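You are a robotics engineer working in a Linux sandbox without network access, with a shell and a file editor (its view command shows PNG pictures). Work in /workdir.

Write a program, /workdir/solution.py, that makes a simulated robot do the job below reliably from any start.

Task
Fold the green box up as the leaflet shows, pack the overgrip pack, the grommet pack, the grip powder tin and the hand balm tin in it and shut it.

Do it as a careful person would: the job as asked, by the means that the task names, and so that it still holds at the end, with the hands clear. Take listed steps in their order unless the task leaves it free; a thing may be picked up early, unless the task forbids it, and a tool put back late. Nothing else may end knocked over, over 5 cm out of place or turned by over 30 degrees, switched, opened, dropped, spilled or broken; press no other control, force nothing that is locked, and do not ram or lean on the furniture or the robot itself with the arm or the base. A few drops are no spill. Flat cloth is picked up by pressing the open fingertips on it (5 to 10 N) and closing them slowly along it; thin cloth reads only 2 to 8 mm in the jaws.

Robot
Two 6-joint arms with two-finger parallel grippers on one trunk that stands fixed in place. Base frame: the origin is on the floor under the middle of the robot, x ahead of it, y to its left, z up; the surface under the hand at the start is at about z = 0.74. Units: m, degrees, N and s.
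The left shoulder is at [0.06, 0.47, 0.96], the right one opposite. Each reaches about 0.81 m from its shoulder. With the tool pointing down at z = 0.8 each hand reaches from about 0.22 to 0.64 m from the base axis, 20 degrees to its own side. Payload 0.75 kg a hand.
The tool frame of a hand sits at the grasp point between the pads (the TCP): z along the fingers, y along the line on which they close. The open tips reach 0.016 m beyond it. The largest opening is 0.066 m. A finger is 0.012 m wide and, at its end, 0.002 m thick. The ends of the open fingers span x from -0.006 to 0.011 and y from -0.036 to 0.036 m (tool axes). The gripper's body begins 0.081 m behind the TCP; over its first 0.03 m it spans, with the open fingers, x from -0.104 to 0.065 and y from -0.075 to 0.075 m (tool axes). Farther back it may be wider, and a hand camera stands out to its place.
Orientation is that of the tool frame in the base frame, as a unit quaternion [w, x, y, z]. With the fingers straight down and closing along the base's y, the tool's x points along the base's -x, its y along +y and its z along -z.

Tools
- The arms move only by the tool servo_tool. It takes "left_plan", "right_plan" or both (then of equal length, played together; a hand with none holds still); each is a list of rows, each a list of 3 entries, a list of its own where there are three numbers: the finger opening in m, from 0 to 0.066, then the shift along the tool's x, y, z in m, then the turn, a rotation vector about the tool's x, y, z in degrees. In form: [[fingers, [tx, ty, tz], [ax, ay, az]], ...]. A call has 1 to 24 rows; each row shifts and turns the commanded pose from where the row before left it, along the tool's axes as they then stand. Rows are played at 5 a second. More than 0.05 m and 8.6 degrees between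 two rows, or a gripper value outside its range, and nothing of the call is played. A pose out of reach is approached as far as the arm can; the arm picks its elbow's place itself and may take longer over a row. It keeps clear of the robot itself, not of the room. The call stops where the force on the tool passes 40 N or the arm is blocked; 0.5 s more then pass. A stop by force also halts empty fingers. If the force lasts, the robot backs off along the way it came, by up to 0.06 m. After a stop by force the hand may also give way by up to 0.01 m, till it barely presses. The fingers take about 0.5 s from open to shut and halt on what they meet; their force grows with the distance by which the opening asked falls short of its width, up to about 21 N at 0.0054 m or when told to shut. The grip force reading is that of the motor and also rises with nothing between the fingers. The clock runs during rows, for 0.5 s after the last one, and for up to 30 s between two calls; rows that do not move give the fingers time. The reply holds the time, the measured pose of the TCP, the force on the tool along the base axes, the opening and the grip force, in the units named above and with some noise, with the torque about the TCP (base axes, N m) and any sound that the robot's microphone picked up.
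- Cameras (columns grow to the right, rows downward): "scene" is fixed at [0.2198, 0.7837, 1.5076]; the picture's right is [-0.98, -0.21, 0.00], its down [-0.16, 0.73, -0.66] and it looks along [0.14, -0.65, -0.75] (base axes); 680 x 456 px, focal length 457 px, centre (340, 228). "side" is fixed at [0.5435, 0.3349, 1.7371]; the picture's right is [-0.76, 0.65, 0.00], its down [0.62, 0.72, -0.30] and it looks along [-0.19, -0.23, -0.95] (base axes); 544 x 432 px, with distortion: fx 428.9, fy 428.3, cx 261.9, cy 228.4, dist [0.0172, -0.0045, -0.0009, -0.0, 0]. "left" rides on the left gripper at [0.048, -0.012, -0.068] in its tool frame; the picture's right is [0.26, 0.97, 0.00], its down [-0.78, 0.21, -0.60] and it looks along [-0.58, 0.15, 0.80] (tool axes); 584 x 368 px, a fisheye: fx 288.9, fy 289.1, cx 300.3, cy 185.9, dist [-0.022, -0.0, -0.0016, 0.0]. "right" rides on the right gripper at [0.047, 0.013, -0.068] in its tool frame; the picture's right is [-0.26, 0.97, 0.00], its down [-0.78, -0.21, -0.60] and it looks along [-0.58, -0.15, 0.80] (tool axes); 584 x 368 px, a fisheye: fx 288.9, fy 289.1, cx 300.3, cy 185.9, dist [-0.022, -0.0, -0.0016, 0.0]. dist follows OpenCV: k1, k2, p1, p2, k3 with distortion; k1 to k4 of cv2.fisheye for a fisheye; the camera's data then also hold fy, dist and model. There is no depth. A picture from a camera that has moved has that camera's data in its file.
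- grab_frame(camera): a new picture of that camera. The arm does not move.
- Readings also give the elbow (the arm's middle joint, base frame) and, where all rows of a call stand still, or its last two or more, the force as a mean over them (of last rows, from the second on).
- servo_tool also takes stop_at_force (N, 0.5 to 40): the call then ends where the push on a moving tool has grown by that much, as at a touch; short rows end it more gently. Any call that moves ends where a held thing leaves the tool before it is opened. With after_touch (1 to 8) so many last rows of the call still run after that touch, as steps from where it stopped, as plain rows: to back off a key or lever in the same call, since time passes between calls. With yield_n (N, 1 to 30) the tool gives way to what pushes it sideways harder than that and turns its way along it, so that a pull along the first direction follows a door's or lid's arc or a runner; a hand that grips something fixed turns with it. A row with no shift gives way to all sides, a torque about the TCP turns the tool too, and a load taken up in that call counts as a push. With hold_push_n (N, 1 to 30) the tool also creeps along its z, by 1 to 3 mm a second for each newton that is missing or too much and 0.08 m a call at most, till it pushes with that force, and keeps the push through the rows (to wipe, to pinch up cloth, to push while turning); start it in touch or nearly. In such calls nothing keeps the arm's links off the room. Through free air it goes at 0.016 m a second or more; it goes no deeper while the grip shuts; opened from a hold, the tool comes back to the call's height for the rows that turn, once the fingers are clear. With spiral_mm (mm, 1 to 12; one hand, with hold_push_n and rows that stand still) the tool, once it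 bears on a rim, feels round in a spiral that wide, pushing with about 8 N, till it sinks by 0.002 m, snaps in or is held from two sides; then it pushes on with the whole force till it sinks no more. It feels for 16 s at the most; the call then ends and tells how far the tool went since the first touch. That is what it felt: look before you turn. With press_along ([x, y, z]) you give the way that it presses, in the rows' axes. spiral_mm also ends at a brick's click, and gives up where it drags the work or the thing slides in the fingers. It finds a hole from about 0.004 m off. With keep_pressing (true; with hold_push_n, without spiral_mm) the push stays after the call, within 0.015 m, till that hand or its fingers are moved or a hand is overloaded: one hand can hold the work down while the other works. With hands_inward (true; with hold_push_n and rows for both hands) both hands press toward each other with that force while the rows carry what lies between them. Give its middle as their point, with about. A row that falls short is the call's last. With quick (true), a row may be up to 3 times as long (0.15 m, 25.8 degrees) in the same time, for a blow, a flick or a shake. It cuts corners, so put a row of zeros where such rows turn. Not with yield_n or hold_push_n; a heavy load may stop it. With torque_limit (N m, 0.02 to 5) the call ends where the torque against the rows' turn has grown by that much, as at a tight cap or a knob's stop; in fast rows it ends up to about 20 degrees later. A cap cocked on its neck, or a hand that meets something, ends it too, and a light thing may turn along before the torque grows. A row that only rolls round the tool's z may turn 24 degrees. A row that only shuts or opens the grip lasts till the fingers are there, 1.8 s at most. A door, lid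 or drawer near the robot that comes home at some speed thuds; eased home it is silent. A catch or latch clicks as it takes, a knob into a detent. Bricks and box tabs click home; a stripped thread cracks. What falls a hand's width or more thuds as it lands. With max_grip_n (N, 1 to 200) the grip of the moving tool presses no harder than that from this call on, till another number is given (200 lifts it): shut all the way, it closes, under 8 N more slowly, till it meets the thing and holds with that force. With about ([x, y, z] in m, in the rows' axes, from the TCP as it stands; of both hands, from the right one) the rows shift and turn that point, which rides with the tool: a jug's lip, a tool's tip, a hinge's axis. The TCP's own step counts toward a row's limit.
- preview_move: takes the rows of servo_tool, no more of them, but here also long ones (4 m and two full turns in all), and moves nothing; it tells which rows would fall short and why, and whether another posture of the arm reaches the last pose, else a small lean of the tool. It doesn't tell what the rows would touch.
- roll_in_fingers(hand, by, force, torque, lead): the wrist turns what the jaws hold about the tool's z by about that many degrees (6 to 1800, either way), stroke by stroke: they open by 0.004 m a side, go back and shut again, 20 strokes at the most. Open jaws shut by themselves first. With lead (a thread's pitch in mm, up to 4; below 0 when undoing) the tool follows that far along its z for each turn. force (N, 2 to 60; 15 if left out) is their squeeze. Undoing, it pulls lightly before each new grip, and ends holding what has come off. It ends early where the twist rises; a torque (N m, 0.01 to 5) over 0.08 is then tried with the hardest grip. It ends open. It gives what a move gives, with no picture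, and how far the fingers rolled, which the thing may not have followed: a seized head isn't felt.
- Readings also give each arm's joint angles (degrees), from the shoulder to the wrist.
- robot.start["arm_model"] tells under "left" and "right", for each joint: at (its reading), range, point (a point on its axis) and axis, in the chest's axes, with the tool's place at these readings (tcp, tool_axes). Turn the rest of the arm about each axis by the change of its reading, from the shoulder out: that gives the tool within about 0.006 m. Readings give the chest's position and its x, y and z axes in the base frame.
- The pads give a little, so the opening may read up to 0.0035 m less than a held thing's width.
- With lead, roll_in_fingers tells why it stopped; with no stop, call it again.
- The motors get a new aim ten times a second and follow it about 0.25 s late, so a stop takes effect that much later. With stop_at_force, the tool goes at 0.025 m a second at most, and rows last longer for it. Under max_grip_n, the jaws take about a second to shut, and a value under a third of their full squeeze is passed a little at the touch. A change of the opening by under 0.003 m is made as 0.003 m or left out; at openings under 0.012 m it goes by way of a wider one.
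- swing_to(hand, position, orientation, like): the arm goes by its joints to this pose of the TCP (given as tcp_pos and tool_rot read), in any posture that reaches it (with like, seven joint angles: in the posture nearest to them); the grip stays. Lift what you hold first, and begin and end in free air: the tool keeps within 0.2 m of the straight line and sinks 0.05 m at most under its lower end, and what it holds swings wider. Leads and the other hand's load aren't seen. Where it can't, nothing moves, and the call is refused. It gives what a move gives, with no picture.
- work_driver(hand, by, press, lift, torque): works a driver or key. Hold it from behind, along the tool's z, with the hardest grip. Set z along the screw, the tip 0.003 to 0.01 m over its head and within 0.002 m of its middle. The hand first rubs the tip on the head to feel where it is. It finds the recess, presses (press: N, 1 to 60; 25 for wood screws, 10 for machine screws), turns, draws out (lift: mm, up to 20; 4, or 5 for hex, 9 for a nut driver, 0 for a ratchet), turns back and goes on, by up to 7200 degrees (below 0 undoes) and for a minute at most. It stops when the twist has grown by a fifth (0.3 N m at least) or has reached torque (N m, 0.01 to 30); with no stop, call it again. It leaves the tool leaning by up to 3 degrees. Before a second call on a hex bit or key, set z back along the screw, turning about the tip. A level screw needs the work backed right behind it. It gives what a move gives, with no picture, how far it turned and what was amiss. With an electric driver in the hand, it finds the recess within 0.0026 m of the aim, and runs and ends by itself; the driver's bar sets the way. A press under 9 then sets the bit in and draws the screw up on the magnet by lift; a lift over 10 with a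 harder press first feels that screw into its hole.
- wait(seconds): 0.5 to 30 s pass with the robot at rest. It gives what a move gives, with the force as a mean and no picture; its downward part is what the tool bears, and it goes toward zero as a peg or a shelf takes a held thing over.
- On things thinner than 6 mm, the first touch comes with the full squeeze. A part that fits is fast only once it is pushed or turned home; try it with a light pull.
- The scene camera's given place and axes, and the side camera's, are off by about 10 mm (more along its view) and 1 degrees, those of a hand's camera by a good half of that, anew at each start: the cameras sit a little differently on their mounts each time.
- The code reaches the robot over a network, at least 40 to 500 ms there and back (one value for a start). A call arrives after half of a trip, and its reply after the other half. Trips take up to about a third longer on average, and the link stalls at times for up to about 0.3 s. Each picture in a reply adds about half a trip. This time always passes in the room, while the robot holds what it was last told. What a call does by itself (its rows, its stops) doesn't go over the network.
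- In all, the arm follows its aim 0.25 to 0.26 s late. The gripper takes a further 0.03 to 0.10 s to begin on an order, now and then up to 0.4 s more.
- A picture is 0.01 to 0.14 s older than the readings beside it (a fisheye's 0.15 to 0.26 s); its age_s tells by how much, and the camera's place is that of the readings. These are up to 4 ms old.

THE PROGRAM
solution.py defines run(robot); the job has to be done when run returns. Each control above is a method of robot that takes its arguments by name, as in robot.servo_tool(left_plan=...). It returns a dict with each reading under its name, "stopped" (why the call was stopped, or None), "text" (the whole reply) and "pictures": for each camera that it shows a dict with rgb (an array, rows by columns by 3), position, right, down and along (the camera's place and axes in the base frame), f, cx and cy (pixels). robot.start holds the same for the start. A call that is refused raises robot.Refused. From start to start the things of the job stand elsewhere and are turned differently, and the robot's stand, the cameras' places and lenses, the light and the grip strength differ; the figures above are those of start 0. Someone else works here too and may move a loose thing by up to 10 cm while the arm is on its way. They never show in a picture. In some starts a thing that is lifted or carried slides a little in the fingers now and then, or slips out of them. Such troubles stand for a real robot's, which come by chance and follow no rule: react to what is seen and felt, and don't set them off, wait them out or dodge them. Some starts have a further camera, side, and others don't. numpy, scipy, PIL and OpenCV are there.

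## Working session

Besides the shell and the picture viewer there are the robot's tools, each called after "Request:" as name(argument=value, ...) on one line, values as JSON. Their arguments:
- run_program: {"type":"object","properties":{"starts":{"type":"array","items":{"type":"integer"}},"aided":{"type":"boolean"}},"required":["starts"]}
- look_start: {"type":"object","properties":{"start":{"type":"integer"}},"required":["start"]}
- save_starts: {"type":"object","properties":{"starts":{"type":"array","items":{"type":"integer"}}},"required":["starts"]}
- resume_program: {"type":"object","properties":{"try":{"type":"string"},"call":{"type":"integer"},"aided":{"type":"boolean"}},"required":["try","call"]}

Start 0 reads:
t: 0.0
left_tcp_pos: [0.3389, 0.1036, 1.032]
left_tool_rot: [-0.004, 0.0, 1.0, 0.005]
left_contact_force: [-0.6, 1.2, -0.1]
left_torque: [0.04, 0.0, 0.0]
left_opening: 0.0659
left_finger_force: 0.1
left_joint angles: [52.8, 21.0, 0.0, 66.5, 0.0, 93.2, 52.7]
left_elbow: [0.1589, 0.3402, 1.2188]
right_tcp_pos: [0.3255, -0.1373, 1.0321]
right_tool_rot: [-0.004, -0.001, 1.0, -0.003]
right_contact_force: [0.2, -0.3, 0.1]
right_torque: [0.01, -0.03, 0.02]
right_opening: 0.0659
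right_finger_force: 0.0
right_joint angles: [51.3, 13.5, 0.0, 77.6, 0.2, 89.5, 51.2]
right_elbow: [0.1398, -0.3701, 1.238]
chest position: [-0.0001, 0.0001, 0.9599]
chest axes: [[1.0, 0.0, 0.0], [0.0, 1.0, 0.0], [0.0, 0.0, 1.0]]
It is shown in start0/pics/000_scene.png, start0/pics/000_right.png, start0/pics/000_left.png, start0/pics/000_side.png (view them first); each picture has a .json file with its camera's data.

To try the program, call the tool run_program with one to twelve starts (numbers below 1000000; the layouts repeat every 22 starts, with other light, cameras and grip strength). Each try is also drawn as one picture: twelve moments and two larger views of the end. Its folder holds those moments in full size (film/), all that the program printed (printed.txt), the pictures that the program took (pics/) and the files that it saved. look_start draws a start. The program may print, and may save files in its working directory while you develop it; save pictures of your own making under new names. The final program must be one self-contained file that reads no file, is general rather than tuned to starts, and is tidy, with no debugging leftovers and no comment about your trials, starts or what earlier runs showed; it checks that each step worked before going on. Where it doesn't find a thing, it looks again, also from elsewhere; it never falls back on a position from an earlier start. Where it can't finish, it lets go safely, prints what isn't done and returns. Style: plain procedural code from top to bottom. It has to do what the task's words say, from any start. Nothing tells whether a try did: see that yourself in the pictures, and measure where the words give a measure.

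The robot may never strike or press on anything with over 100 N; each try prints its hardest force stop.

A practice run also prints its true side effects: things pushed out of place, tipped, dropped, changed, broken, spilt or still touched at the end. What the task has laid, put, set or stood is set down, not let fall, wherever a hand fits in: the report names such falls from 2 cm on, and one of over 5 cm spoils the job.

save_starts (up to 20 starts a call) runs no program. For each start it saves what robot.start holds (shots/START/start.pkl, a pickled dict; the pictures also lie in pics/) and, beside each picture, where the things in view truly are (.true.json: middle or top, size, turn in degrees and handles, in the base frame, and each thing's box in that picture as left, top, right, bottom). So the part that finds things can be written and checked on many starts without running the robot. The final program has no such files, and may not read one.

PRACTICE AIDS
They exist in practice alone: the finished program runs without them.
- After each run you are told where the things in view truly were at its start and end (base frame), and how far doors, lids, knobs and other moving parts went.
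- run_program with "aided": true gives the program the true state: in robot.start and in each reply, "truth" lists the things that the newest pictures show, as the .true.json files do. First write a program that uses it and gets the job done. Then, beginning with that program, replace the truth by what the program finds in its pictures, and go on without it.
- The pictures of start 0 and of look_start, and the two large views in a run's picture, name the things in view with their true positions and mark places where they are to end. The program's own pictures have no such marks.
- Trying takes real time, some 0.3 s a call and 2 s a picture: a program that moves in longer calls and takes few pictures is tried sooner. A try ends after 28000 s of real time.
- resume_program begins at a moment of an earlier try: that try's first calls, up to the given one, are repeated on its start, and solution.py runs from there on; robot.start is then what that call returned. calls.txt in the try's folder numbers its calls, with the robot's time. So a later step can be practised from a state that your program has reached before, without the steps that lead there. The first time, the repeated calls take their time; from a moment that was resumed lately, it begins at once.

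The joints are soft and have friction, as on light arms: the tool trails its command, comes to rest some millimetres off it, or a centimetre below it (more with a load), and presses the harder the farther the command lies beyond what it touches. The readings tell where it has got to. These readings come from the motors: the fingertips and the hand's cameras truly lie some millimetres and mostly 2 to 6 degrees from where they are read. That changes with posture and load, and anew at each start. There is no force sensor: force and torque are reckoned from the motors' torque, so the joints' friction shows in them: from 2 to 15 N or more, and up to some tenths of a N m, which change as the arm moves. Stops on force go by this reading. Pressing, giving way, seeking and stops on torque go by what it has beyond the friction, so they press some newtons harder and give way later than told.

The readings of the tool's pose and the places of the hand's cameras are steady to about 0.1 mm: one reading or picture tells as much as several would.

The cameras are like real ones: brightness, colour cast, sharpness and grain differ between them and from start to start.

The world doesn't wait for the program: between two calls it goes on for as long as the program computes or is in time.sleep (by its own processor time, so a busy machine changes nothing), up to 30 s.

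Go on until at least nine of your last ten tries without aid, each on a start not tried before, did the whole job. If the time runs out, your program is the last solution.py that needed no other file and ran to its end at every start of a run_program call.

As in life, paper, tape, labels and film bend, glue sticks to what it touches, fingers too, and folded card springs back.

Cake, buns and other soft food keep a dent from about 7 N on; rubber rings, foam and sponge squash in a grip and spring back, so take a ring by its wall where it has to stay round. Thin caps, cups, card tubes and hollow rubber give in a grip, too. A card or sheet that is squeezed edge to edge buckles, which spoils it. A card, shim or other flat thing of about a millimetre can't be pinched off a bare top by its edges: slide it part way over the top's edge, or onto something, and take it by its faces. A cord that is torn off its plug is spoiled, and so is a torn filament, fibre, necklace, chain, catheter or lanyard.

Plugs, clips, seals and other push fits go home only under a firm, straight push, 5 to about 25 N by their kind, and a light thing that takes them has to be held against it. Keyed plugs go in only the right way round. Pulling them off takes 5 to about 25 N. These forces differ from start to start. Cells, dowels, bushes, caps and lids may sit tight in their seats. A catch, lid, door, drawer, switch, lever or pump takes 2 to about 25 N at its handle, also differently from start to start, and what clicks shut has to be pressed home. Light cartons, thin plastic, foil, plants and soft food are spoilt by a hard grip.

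```bash
cd /workdir; ls -laR . | head -50; cat start0/pics/*.json; nproc; free -g; python3 -V
```

```text
.:
total 16
drwxr-xr-x  4 agent agent 4096 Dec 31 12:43 .
drwxr-xr-x 22 root  root  4096 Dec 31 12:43 ..
drwxr-xr-x  2 agent agent 4096 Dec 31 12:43 pics
drwxr-xr-x  3 agent agent 4096 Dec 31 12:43 start0

./pics:
total 8
drwxr-xr-x 2 agent agent 4096 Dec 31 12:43 .
drwxr-xr-x 4 agent agent 4096 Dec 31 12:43 ..

./start0:
total 12
drwxr-xr-x 3 agent agent 4096 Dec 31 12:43 .
drwxr-xr-x 4 agent agent 4096 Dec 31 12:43 ..
drwxr-xr-x 2 agent agent 4096 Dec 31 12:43 pics

./start0/pics:
total 1380
drwxr-xr-x 2 agent agent   4096 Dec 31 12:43 .
drwxr-xr-x 3 agent agent   4096 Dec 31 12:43 ..
-rw-r--r-- 1 agent agent    268 Jan  1  1970 000_left.json
-rw-r--r-- 1 agent agent 315425 Jan  1  1970 000_left.png
-rw-r--r-- 1 agent agent    272 Jan  1  1970 000_right.json
-rw-r--r-- 1 agent agent 267398 Jan  1  1970 000_right.png
-rw-r--r-- 1 agent agent    197 Jan  1  1970 000_scene.json
-rw-r--r-- 1 agent agent 463015 Jan  1  1970 000_scene.png
-rw-r--r-- 1 agent agent    273 Jan  1  1970 000_side.json
-rw-r--r-- 1 agent agent 330811 Jan  1  1970 000_side.png
{"position": [0.2921, 0.0907, 1.0996], "right": [-0.2556, 0.9667, 0.0116], "down": [0.7801, 0.1991, 0.5932], "along": [0.5711, 0.1607, -0.805], "f": 288.9, "cx": 300.3, "cy": 185.9, "fy": 289.1, "dist": [-0.022, -0.0, -0.0016, 0.0], "model": "fisheye", "age_s": 0.203}{"position": [0.2785, -0.1248, 1.1006], "right": [0.2548, 0.9669, -0.0093], "down": [0.7821, -0.2004, 0.5899], "along": [0.5686, -0.1576, -0.8073], "f": 288.9, "cx": 300.3, "cy": 185.9, "fy": 289.1, "dist": [-0.022, -0.0, -0.0016, 0.0], "model": "fisheye", "age_s": 0.243}{"position": [0.2198, 0.7837, 1.5076], "right": [-0.9774, -0.2114, 0.0], "down": [-0.1588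, 0.7342, -0.6601], "along": [0.1395, -0.6451, -0.7512], "f": 457.1, "cx": 340.0, "cy": 228.0, "age_s": 0.1}{"position": [0.5435, 0.3349, 1.7371], "right": [-0.7576, 0.6527, 0.0], "down": [0.623, 0.7232, -0.298], "along": [-0.1945, -0.2258, -0.9546], "f": 428.9, "cx": 261.9, "cy": 228.4, "fy": 428.3, "dist": [0.0172, -0.0045, -0.0009, -0.0, 0], "model": "radial", "age_s": 0.087}2
               total        used        free      shared  buff/cache   available
Mem:               3           0           3           0           0           3
Swap:              0           0           0
Python 3.13.15
```

View /workdir/start0/pics/000_scene.png

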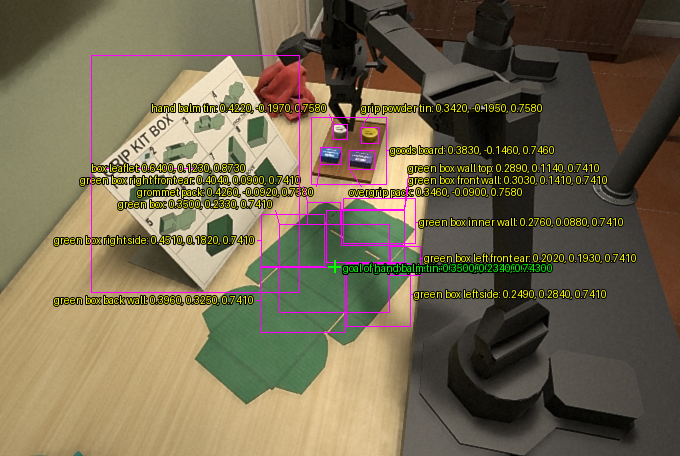

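View /workdir/start0/pics/000_side.png

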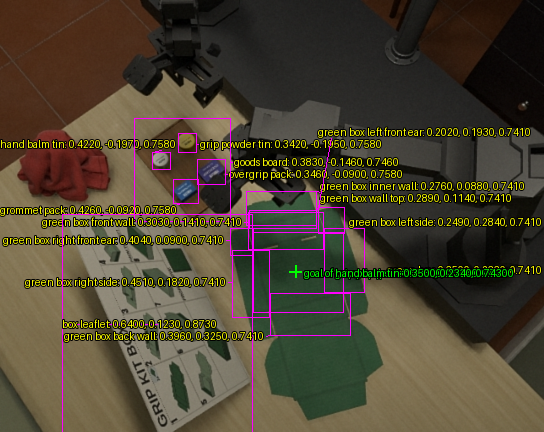

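View /workdir/start0/pics/000_left.png

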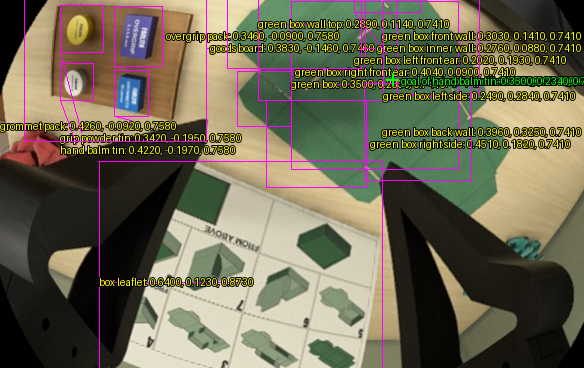

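View /workdir/start0/pics/000_right.png

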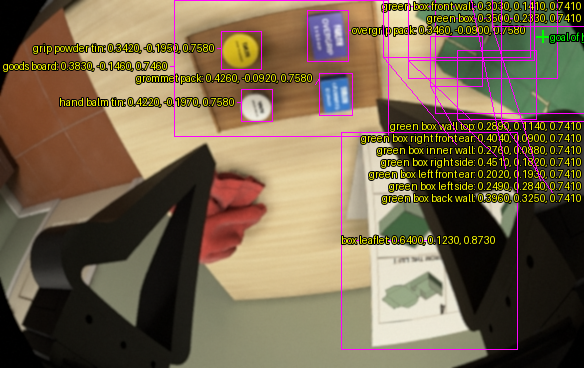

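Request:
save_starts(starts=[0,1,2,3,4,5,6,7,8,9,10,11,12,13,14,15,16,17,18,19])

```text
shots/0: start.pkl, pics/000_scene.true.json, pics/000_right.true.json, pics/000_left.true.json, pics/000_side.true.json
shots/1: start.pkl, pics/000_scene.true.json, pics/000_right.true.json, pics/000_left.true.json, pics/000_side.true.json
shots/2: start.pkl, pics/000_scene.true.json, pics/000_right.true.json, pics/000_left.true.json, pics/000_side.true.json
shots/3: start.pkl, pics/000_scene.true.json, pics/000_right.true.json, pics/000_left.true.json, pics/000_side.true.json
shots/4: start.pkl, pics/000_scene.true.json, pics/000_right.true.json, pics/000_left.true.json, pics/000_side.true.json
shots/5: start.pkl, pics/000_scene.true.json, pics/000_right.true.json, pics/000_left.true.json, pics/000_side.true.json
shots/6: start.pkl, pics/000_scene.true.json, pics/000_right.true.json, pics/000_left.true.json, pics/000_side.true.json
shots/7: start.pkl, pics/000_scene.true.json, pics/000_right.true.json, pics/000_left.true.json, pics/000_side.true.json
shots/8: start.pkl, pics/000_scene.true.json, pics/000_right.true.json, pics/000_left.true.json, pics/000_side.true.json
shots/9: start.pkl, pics/000_scene.true.json, pics/000_right.true.json, pics/000_left.true.json, pics/000_side.true.json
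shots/10: start.pkl, pics/000_scene.true.json, pics/000_right.true.json, pics/000_left.true.json, pics/000_side.true.json
shots/11: start.pkl, pics/000_scene.true.json, pics/000_right.true.json, pics/000_left.true.json, pics/000_side.true.json
shots/12: start.pkl, pics/000_scene.true.json, pics/000_right.true.json, pics/000_left.true.json, pics/000_side.true.json
shots/13: start.pkl, pics/000_scene.true.json, pics/000_right.true.json, pics/000_left.true.json, pics/000_side.true.json
shots/14: start.pkl, pics/000_scene.true.json, pics/000_right.true.json, pics/000_left.true.json, pics/000_side.true.json
shots/15: start.pkl, pics/000_scene.true.json, pics/000_right.true.json, pics/000_left.true.json, pics/000_side.true.json
shots/16: start.pkl, pics/000_scene.true.json, pics/000_right.true.json, pics/000_left.true.json, pics/000_side.true.json
shots/17: start.pkl, pics/000_scene.true.json, pics/000_right.true.json, pics/000_left.true.json, pics/000_side.true.json
shots/18: start.pkl, pics/000_scene.true.json, pics/000_right.true.json, pics/000_left.true.json, pics/000_side.true.json
shots/19: start.pkl, pics/000_scene.true.json, pics/000_right.true.json, pics/000_left.true.json, pics/000_side.true.json
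```

Request:
save_starts(starts=[20,21,22,23])

```text
shots/20: start.pkl, pics/000_scene.true.json, pics/000_right.true.json, pics/000_left.true.json, pics/000_side.true.json
shots/21: start.pkl, pics/000_scene.true.json, pics/000_right.true.json, pics/000_left.true.json, pics/000_side.true.json
shots/22: start.pkl, pics/000_scene.true.json, pics/000_right.true.json, pics/000_left.true.json, pics/000_side.true.json
shots/23: start.pkl, pics/000_scene.true.json, pics/000_right.true.json, pics/000_left.true.json, pics/000_side.true.json
```

```bash
cd /workdir; ls -la shots/0 shots/0/pics; cat shots/0/pics/000_scene.true.json; python3 -c "
import pickle
d=pickle.load(open('shots/0/start.pkl','rb'))
for k,v in d.items():
    if k!='pictures': print(k,':',v)
for k,v in d['pictures'].items():
    print(k,{a:(b if a!='rgb' else b.shape) for a,b in v.items()})
"; pip list 2>/dev/null
```

```text
shots/0:
total 2876
drwxr-xr-x  3 agent agent    4096 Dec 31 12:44 .
drwxr-xr-x 26 agent agent    4096 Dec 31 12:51 ..
drwxr-xr-x  2 agent agent    4096 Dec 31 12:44 pics
-rw-r--r--  1 agent agent 2930092 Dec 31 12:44 start.pkl

shots/0/pics:
total 1340
drwxr-xr-x 2 agent agent   4096 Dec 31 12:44 .
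drwxr-xr-x 3 agent agent   4096 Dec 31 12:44 ..
-rw-r--r-- 1 agent agent    268 Jan  1  1970 000_left.json
-rw-r--r-- 1 agent agent 296907 Jan  1  1970 000_left.png
-rw-r--r-- 1 agent agent   3122 Jan  1  1970 000_left.true.json
-rw-r--r-- 1 agent agent    272 Jan  1  1970 000_right.json
-rw-r--r-- 1 agent agent 242213 Jan  1  1970 000_right.png
-rw-r--r-- 1 agent agent   3128 Jan  1  1970 000_right.true.json
-rw-r--r-- 1 agent agent    197 Jan  1  1970 000_scene.json
-rw-r--r-- 1 agent agent 459733 Jan  1  1970 000_scene.png
-rw-r--r-- 1 agent agent   3141 Jan  1  1970 000_scene.true.json
-rw-r--r-- 1 agent agent    273 Jan  1  1970 000_side.json
-rw-r--r-- 1 agent agent 319852 Jan  1  1970 000_side.png
-rw-r--r-- 1 agent agent   3142 Jan  1  1970 000_side.true.json
{"time_s": 0.0, "things": [{"name": "green box", "centre": [0.35, 0.233, 0.741], "size": [0.173, 0.153, 0.003], "yaw": -27.0, "tilt": 0, "foot_top_z": [0.74, 0.743], "box": [279, 224, 389, 312]}, {"name": "overgrip pack", "centre": [0.346, -0.09, 0.758], "size": [0.056, 0.04, 0.021], "yaw": -2.0, "tilt": 0, "foot_top_z": [0.748, 0.769], "box": [349, 150, 374, 169]}, {"name": "green box inside", "top": [0.35, 0.234, 0.743], "size": [0.146, 0.116], "yaw": -27.0}, {"name": "grommet pack", "centre": [0.426, -0.092, 0.758], "size": [0.047, 0.035, 0.02], "yaw": -2.0, "tilt": 0, "foot_top_z": [0.748, 0.768], "box": [320, 147, 341, 164]}, {"name": "grip powder tin", "centre": [0.342, -0.195, 0.758], "size": [0.044, 0.044, 0.02], "yaw": -2.0, "tilt": 0, "foot_top_z": [0.748, 0.768], "box": [361, 127, 378, 143]}, {"name": "hand balm tin", "centre": [0.422, -0.197, 0.758], "size": [0.04, 0.04, 0.02], "yaw": -2.0, "tilt": 0, "foot_top_z": [0.748, 0.768], "box": [333, 124, 347, 139]}, {"name": "goods board", "centre": [0.383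, -0.146, 0.746], "size": [0.15, 0.24, 0.012], "yaw": -2.0, "tilt": 0, "foot_top_z": [0.74, 0.752], "box": [311, 117, 386, 184]}, {"name": "green box front wall", "centre": [0.303, 0.141, 0.741], "moves": "turns", "axis": [-0.89, 0.45, 0.0], "pivot": [0.315, 0.165, 0.741], "now": -0.0, "shut_open": [90.0, 0.0], "box": [326, 210, 404, 262]}, {"name": "green box wall top", "centre": [0.289, 0.114, 0.741], "moves": "turns", "axis": [-0.89, 0.45, 0.0], "pivot": [0.291, 0.117, 0.741], "now": -0.0, "shut_open": [90.0, 0.0], "box": [341, 209, 404, 245]}, {"name": "green box right front ear", "centre": [0.404, 0.09, 0.741], "handles": [[0.39, 0.072, 0.741]], "moves": "turns", "axis": [-0.89, 0.45, 0.0], "pivot": [0.418, 0.116, 0.741], "now": -0.0, "shut_open": [90.0, 0.0], "box": [307, 202, 340, 224]}, {"name": "green box inner wall", "centre": [0.276, 0.088, 0.741], "handles": [[0.268, 0.072, 0.741]], "moves": "turns", "axis": [-0.89, 0.45, 0.0], "pivot": [0.288, 0.111, 0.741], "now": -0.0, "shut_open": [90.0, 0.0], "box": [343, 198, 415, 243]}, {"name": "green box right side", "centre": [0.451, 0.182, 0.741], "moves": "turns", "axis": [-0.45, -0.89, 0.0], "pivot": [0.427, 0.194, 0.741], "now": -0.0, "shut_open": [90.0, 0.0], "box": [261, 214, 324, 266]}, {"name": "green box left front ear", "centre": [0.202, 0.193, 0.741], "handles": [[0.202, 0.168, 0.741]], "moves": "turns", "axis": [-0.89, 0.45, 0.0], "pivot": [0.215, 0.219, 0.741], "now": -0.0, "shut_open": [90.0, 0.0], "box": [390, 246, 420, 275]}, {"name": "green box left side", "centre": [0.249, 0.284, 0.741], "moves": "turns", "axis": [0.45, 0.89, 0.0], "pivot": [0.272, 0.272, 0.741], "now": -0.0, "shut_open": [90.0, 0.0], "box": [346, 263, 410, 326]}, {"name": "box leaflet", "centre": [0.64, 0.123, 0.873], "size": [0.42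, 0.193, 0.265], "yaw": -102.0, "tilt": 0, "foot_top_z": [0.74, 1.005], "box": [91, 55, 299, 292]}, {"name": "green box back wall", "centre": [0.396, 0.325, 0.741], "moves": "turns", "axis": [0.89, -0.45, 0.0], "pivot": [0.384, 0.301, 0.741], "now": -0.0, "shut_open": [90.0, 0.0], "box": [260, 267, 344, 332]}]}stopped : None
text : t: 0.0
left_tcp_pos: [0.3389, 0.1036, 1.032]
left_tool_rot: [-0.004, 0.0, 1.0, 0.005]
left_contact_force: [-0.6, 1.2, -0.1]
left_torque: [0.04, 0.0, 0.0]
left_opening: 0.0659
left_finger_force: 0.1
left_joint angles: [52.8, 21.0, 0.0, 66.5, 0.0, 93.2, 52.7]
left_elbow: [0.1589, 0.3402, 1.2188]
right_tcp_pos: [0.3255, -0.1373, 1.0321]
right_tool_rot: [-0.004, -0.001, 1.0, -0.003]
right_contact_force: [0.2, -0.3, 0.1]
right_torque: [0.01, -0.03, 0.02]
right_opening: 0.0659
right_finger_force: 0.0
right_joint angles: [51.3, 13.5, 0.0, 77.6, 0.2, 89.5, 51.2]
right_elbow: [0.1398, -0.3701, 1.238]
chest position: [-0.0001, 0.0001, 0.9599]
chest axes: [[1.0, 0.0, 0.0], [0.0, 1.0, 0.0], [0.0, 0.0, 1.0]]
t : 0.0
left_tcp_pos : [0.3389, 0.1036, 1.032]
left_tool_rot : [-0.004, 0.0, 1.0, 0.005]
left_contact_force : [-0.6, 1.2, -0.1]
left_torque : [0.04, 0.0, 0.0]
left_opening : 0.0659
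left_finger_force : 0.1
left_joint angles : [52.8, 21.0, 0.0, 66.5, 0.0, 93.2, 52.7]
left_elbow : [0.1589, 0.3402, 1.2188]
right_tcp_pos : [0.3255, -0.1373, 1.0321]
right_tool_rot : [-0.004, -0.001, 1.0, -0.003]
right_contact_force : [0.2, -0.3, 0.1]
right_torque : [0.01, -0.03, 0.02]
right_opening : 0.0659
right_finger_force : 0.0
right_joint angles : [51.3, 13.5, 0.0, 77.6, 0.2, 89.5, 51.2]
right_elbow : [0.1398, -0.3701, 1.238]
chest position : [-0.0001, 0.0001, 0.9599]
chest axes : [[1.0, 0.0, 0.0], [0.0, 1.0, 0.0], [0.0, 0.0, 1.0]]
arm_model : {'left': {'at': [52.76, 21.0, 0.0, 66.52, -0.02, 93.18, 52.68], 'range': [[-175.0, 175.0], [-104.0, 70.0], [0.0, 0.0], [2.0, 178.0], [-175.0, 175.0], [-105.0, 126.0], [-175.0, 175.0]], 'point': [[0.06, 0.47, -0.0481], [0.06, 0.47, 0.0], [0.06, 0.47, 0.0], [0.1587, 0.3402, 0.2587], [0.2796, 0.1811, 0.2674], [0.3401, 0.1016, 0.2717], [0.3393, 0.1026, 0.167]], 'axis': [[0.0, 0.0, -1.0], [0.7961, 0.6052, 0.0], [0.0, 0.0, 0.0], [0.7961, 0.6052, 0.0], [-0.6046, 0.7953, -0.0433], [0.7961, 0.6052, 0.0004], [0.007, -0.0099, 0.9999]], 'slides': [False, False, False, False, False, False, False], 'tcp': [0.3388, 0.1035, 0.072], 'tool_axes': [[-1.0, 0.0005, 0.0062], [0.0005, 1.0, 0.0099], [-0.0062, 0.0099, -0.9999]]}, 'right': {'at': [51.31, 13.54, 0.0, 77.59, 0.18, 89.55, 51.2], 'range': [[-175.0, 175.0], [-104.0, 70.0], [0.0, 0.0], [2.0, 178.0], [-175.0, 175.0], [-105.0, 126.0], [-175.0, 175.0]], 'point': [[0.06, -0.47, -0.048], [0.06, -0.47, 0.0], [0.06, -0.47, 0.0], [0.1401, -0.37, 0.2777], [0.2651, -0.2139, 0.2738], [0.3276, -0.1359, 0.2718], [0.3266, -0.1366, 0.1671]], 'axis': [[0.0, 0.0, 1.0], [-0.7805, 0.6251, 0.0], [0.0, 0.0, 0.0], [-0.7805, 0.6251, 0.0], [0.625, 0.7804, -0.0197], [-0.7805, 0.6252, 0.0031], [-0.0098, -0.0073, -0.9999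]], 'slides': [False, False, False, False, False, False, False], 'tcp': [0.3257, -0.1373, 0.0721], 'tool_axes': [[-1.0, -0.0011, 0.0091], [-0.0012, 1.0, -0.0073], [-0.0091, -0.0073, -0.9999]]}}
scene {'position': array([0.2198, 0.7837, 1.5076]), 'right': array([-0.9774, -0.2114,  0.    ]), 'down': array([-0.1588,  0.7342, -0.6601]), 'along': array([ 0.1395, -0.6451, -0.7512]), 'f': 457.1, 'cx': 340.0, 'cy': 228.0, 'age_s': 0.1, 'rgb': (456, 680, 3)}
right {'position': array([ 0.2785, -0.1248,  1.1006]), 'right': array([ 0.2548,  0.9669, -0.0093]), 'down': array([ 0.7821, -0.2004,  0.5899]), 'along': array([ 0.5686, -0.1576, -0.8073]), 'f': 288.9, 'cx': 300.3, 'cy': 185.9, 'fy': 289.1, 'dist': array([-0.022 , -0.    , -0.0016,  0.    ]), 'model': 'fisheye', 'age_s': 0.243, 'rgb': (368, 584, 3)}
left {'position': array([0.2921, 0.0907, 1.0996]), 'right': array([-0.2556,  0.9667,  0.0116]), 'down': array([0.7801, 0.1991, 0.5932]), 'along': array([ 0.5711,  0.1607, -0.805 ]), 'f': 288.9, 'cx': 300.3, 'cy': 185.9, 'fy': 289.1, 'dist': array([-0.022 , -0.    , -0.0016,  0.    ]), 'model': 'fisheye', 'age_s': 0.203, 'rgb': (368, 584, 3)}
side {'position': array([0.5435, 0.3349, 1.7371]), 'right': array([-0.7576,  0.6527,  0.    ]), 'down': array([ 0.623 ,  0.7232, -0.298 ]), 'along': array([-0.1945, -0.2258, -0.9546]), 'f': 428.9, 'cx': 261.9, 'cy': 228.4, 'fy': 428.3, 'dist': array([ 0.0172, -0.0045, -0.0009, -0.    ,  0.    ]), 'model': 'radial', 'age_s': 0.087, 'rgb': (432, 544, 3)}
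```

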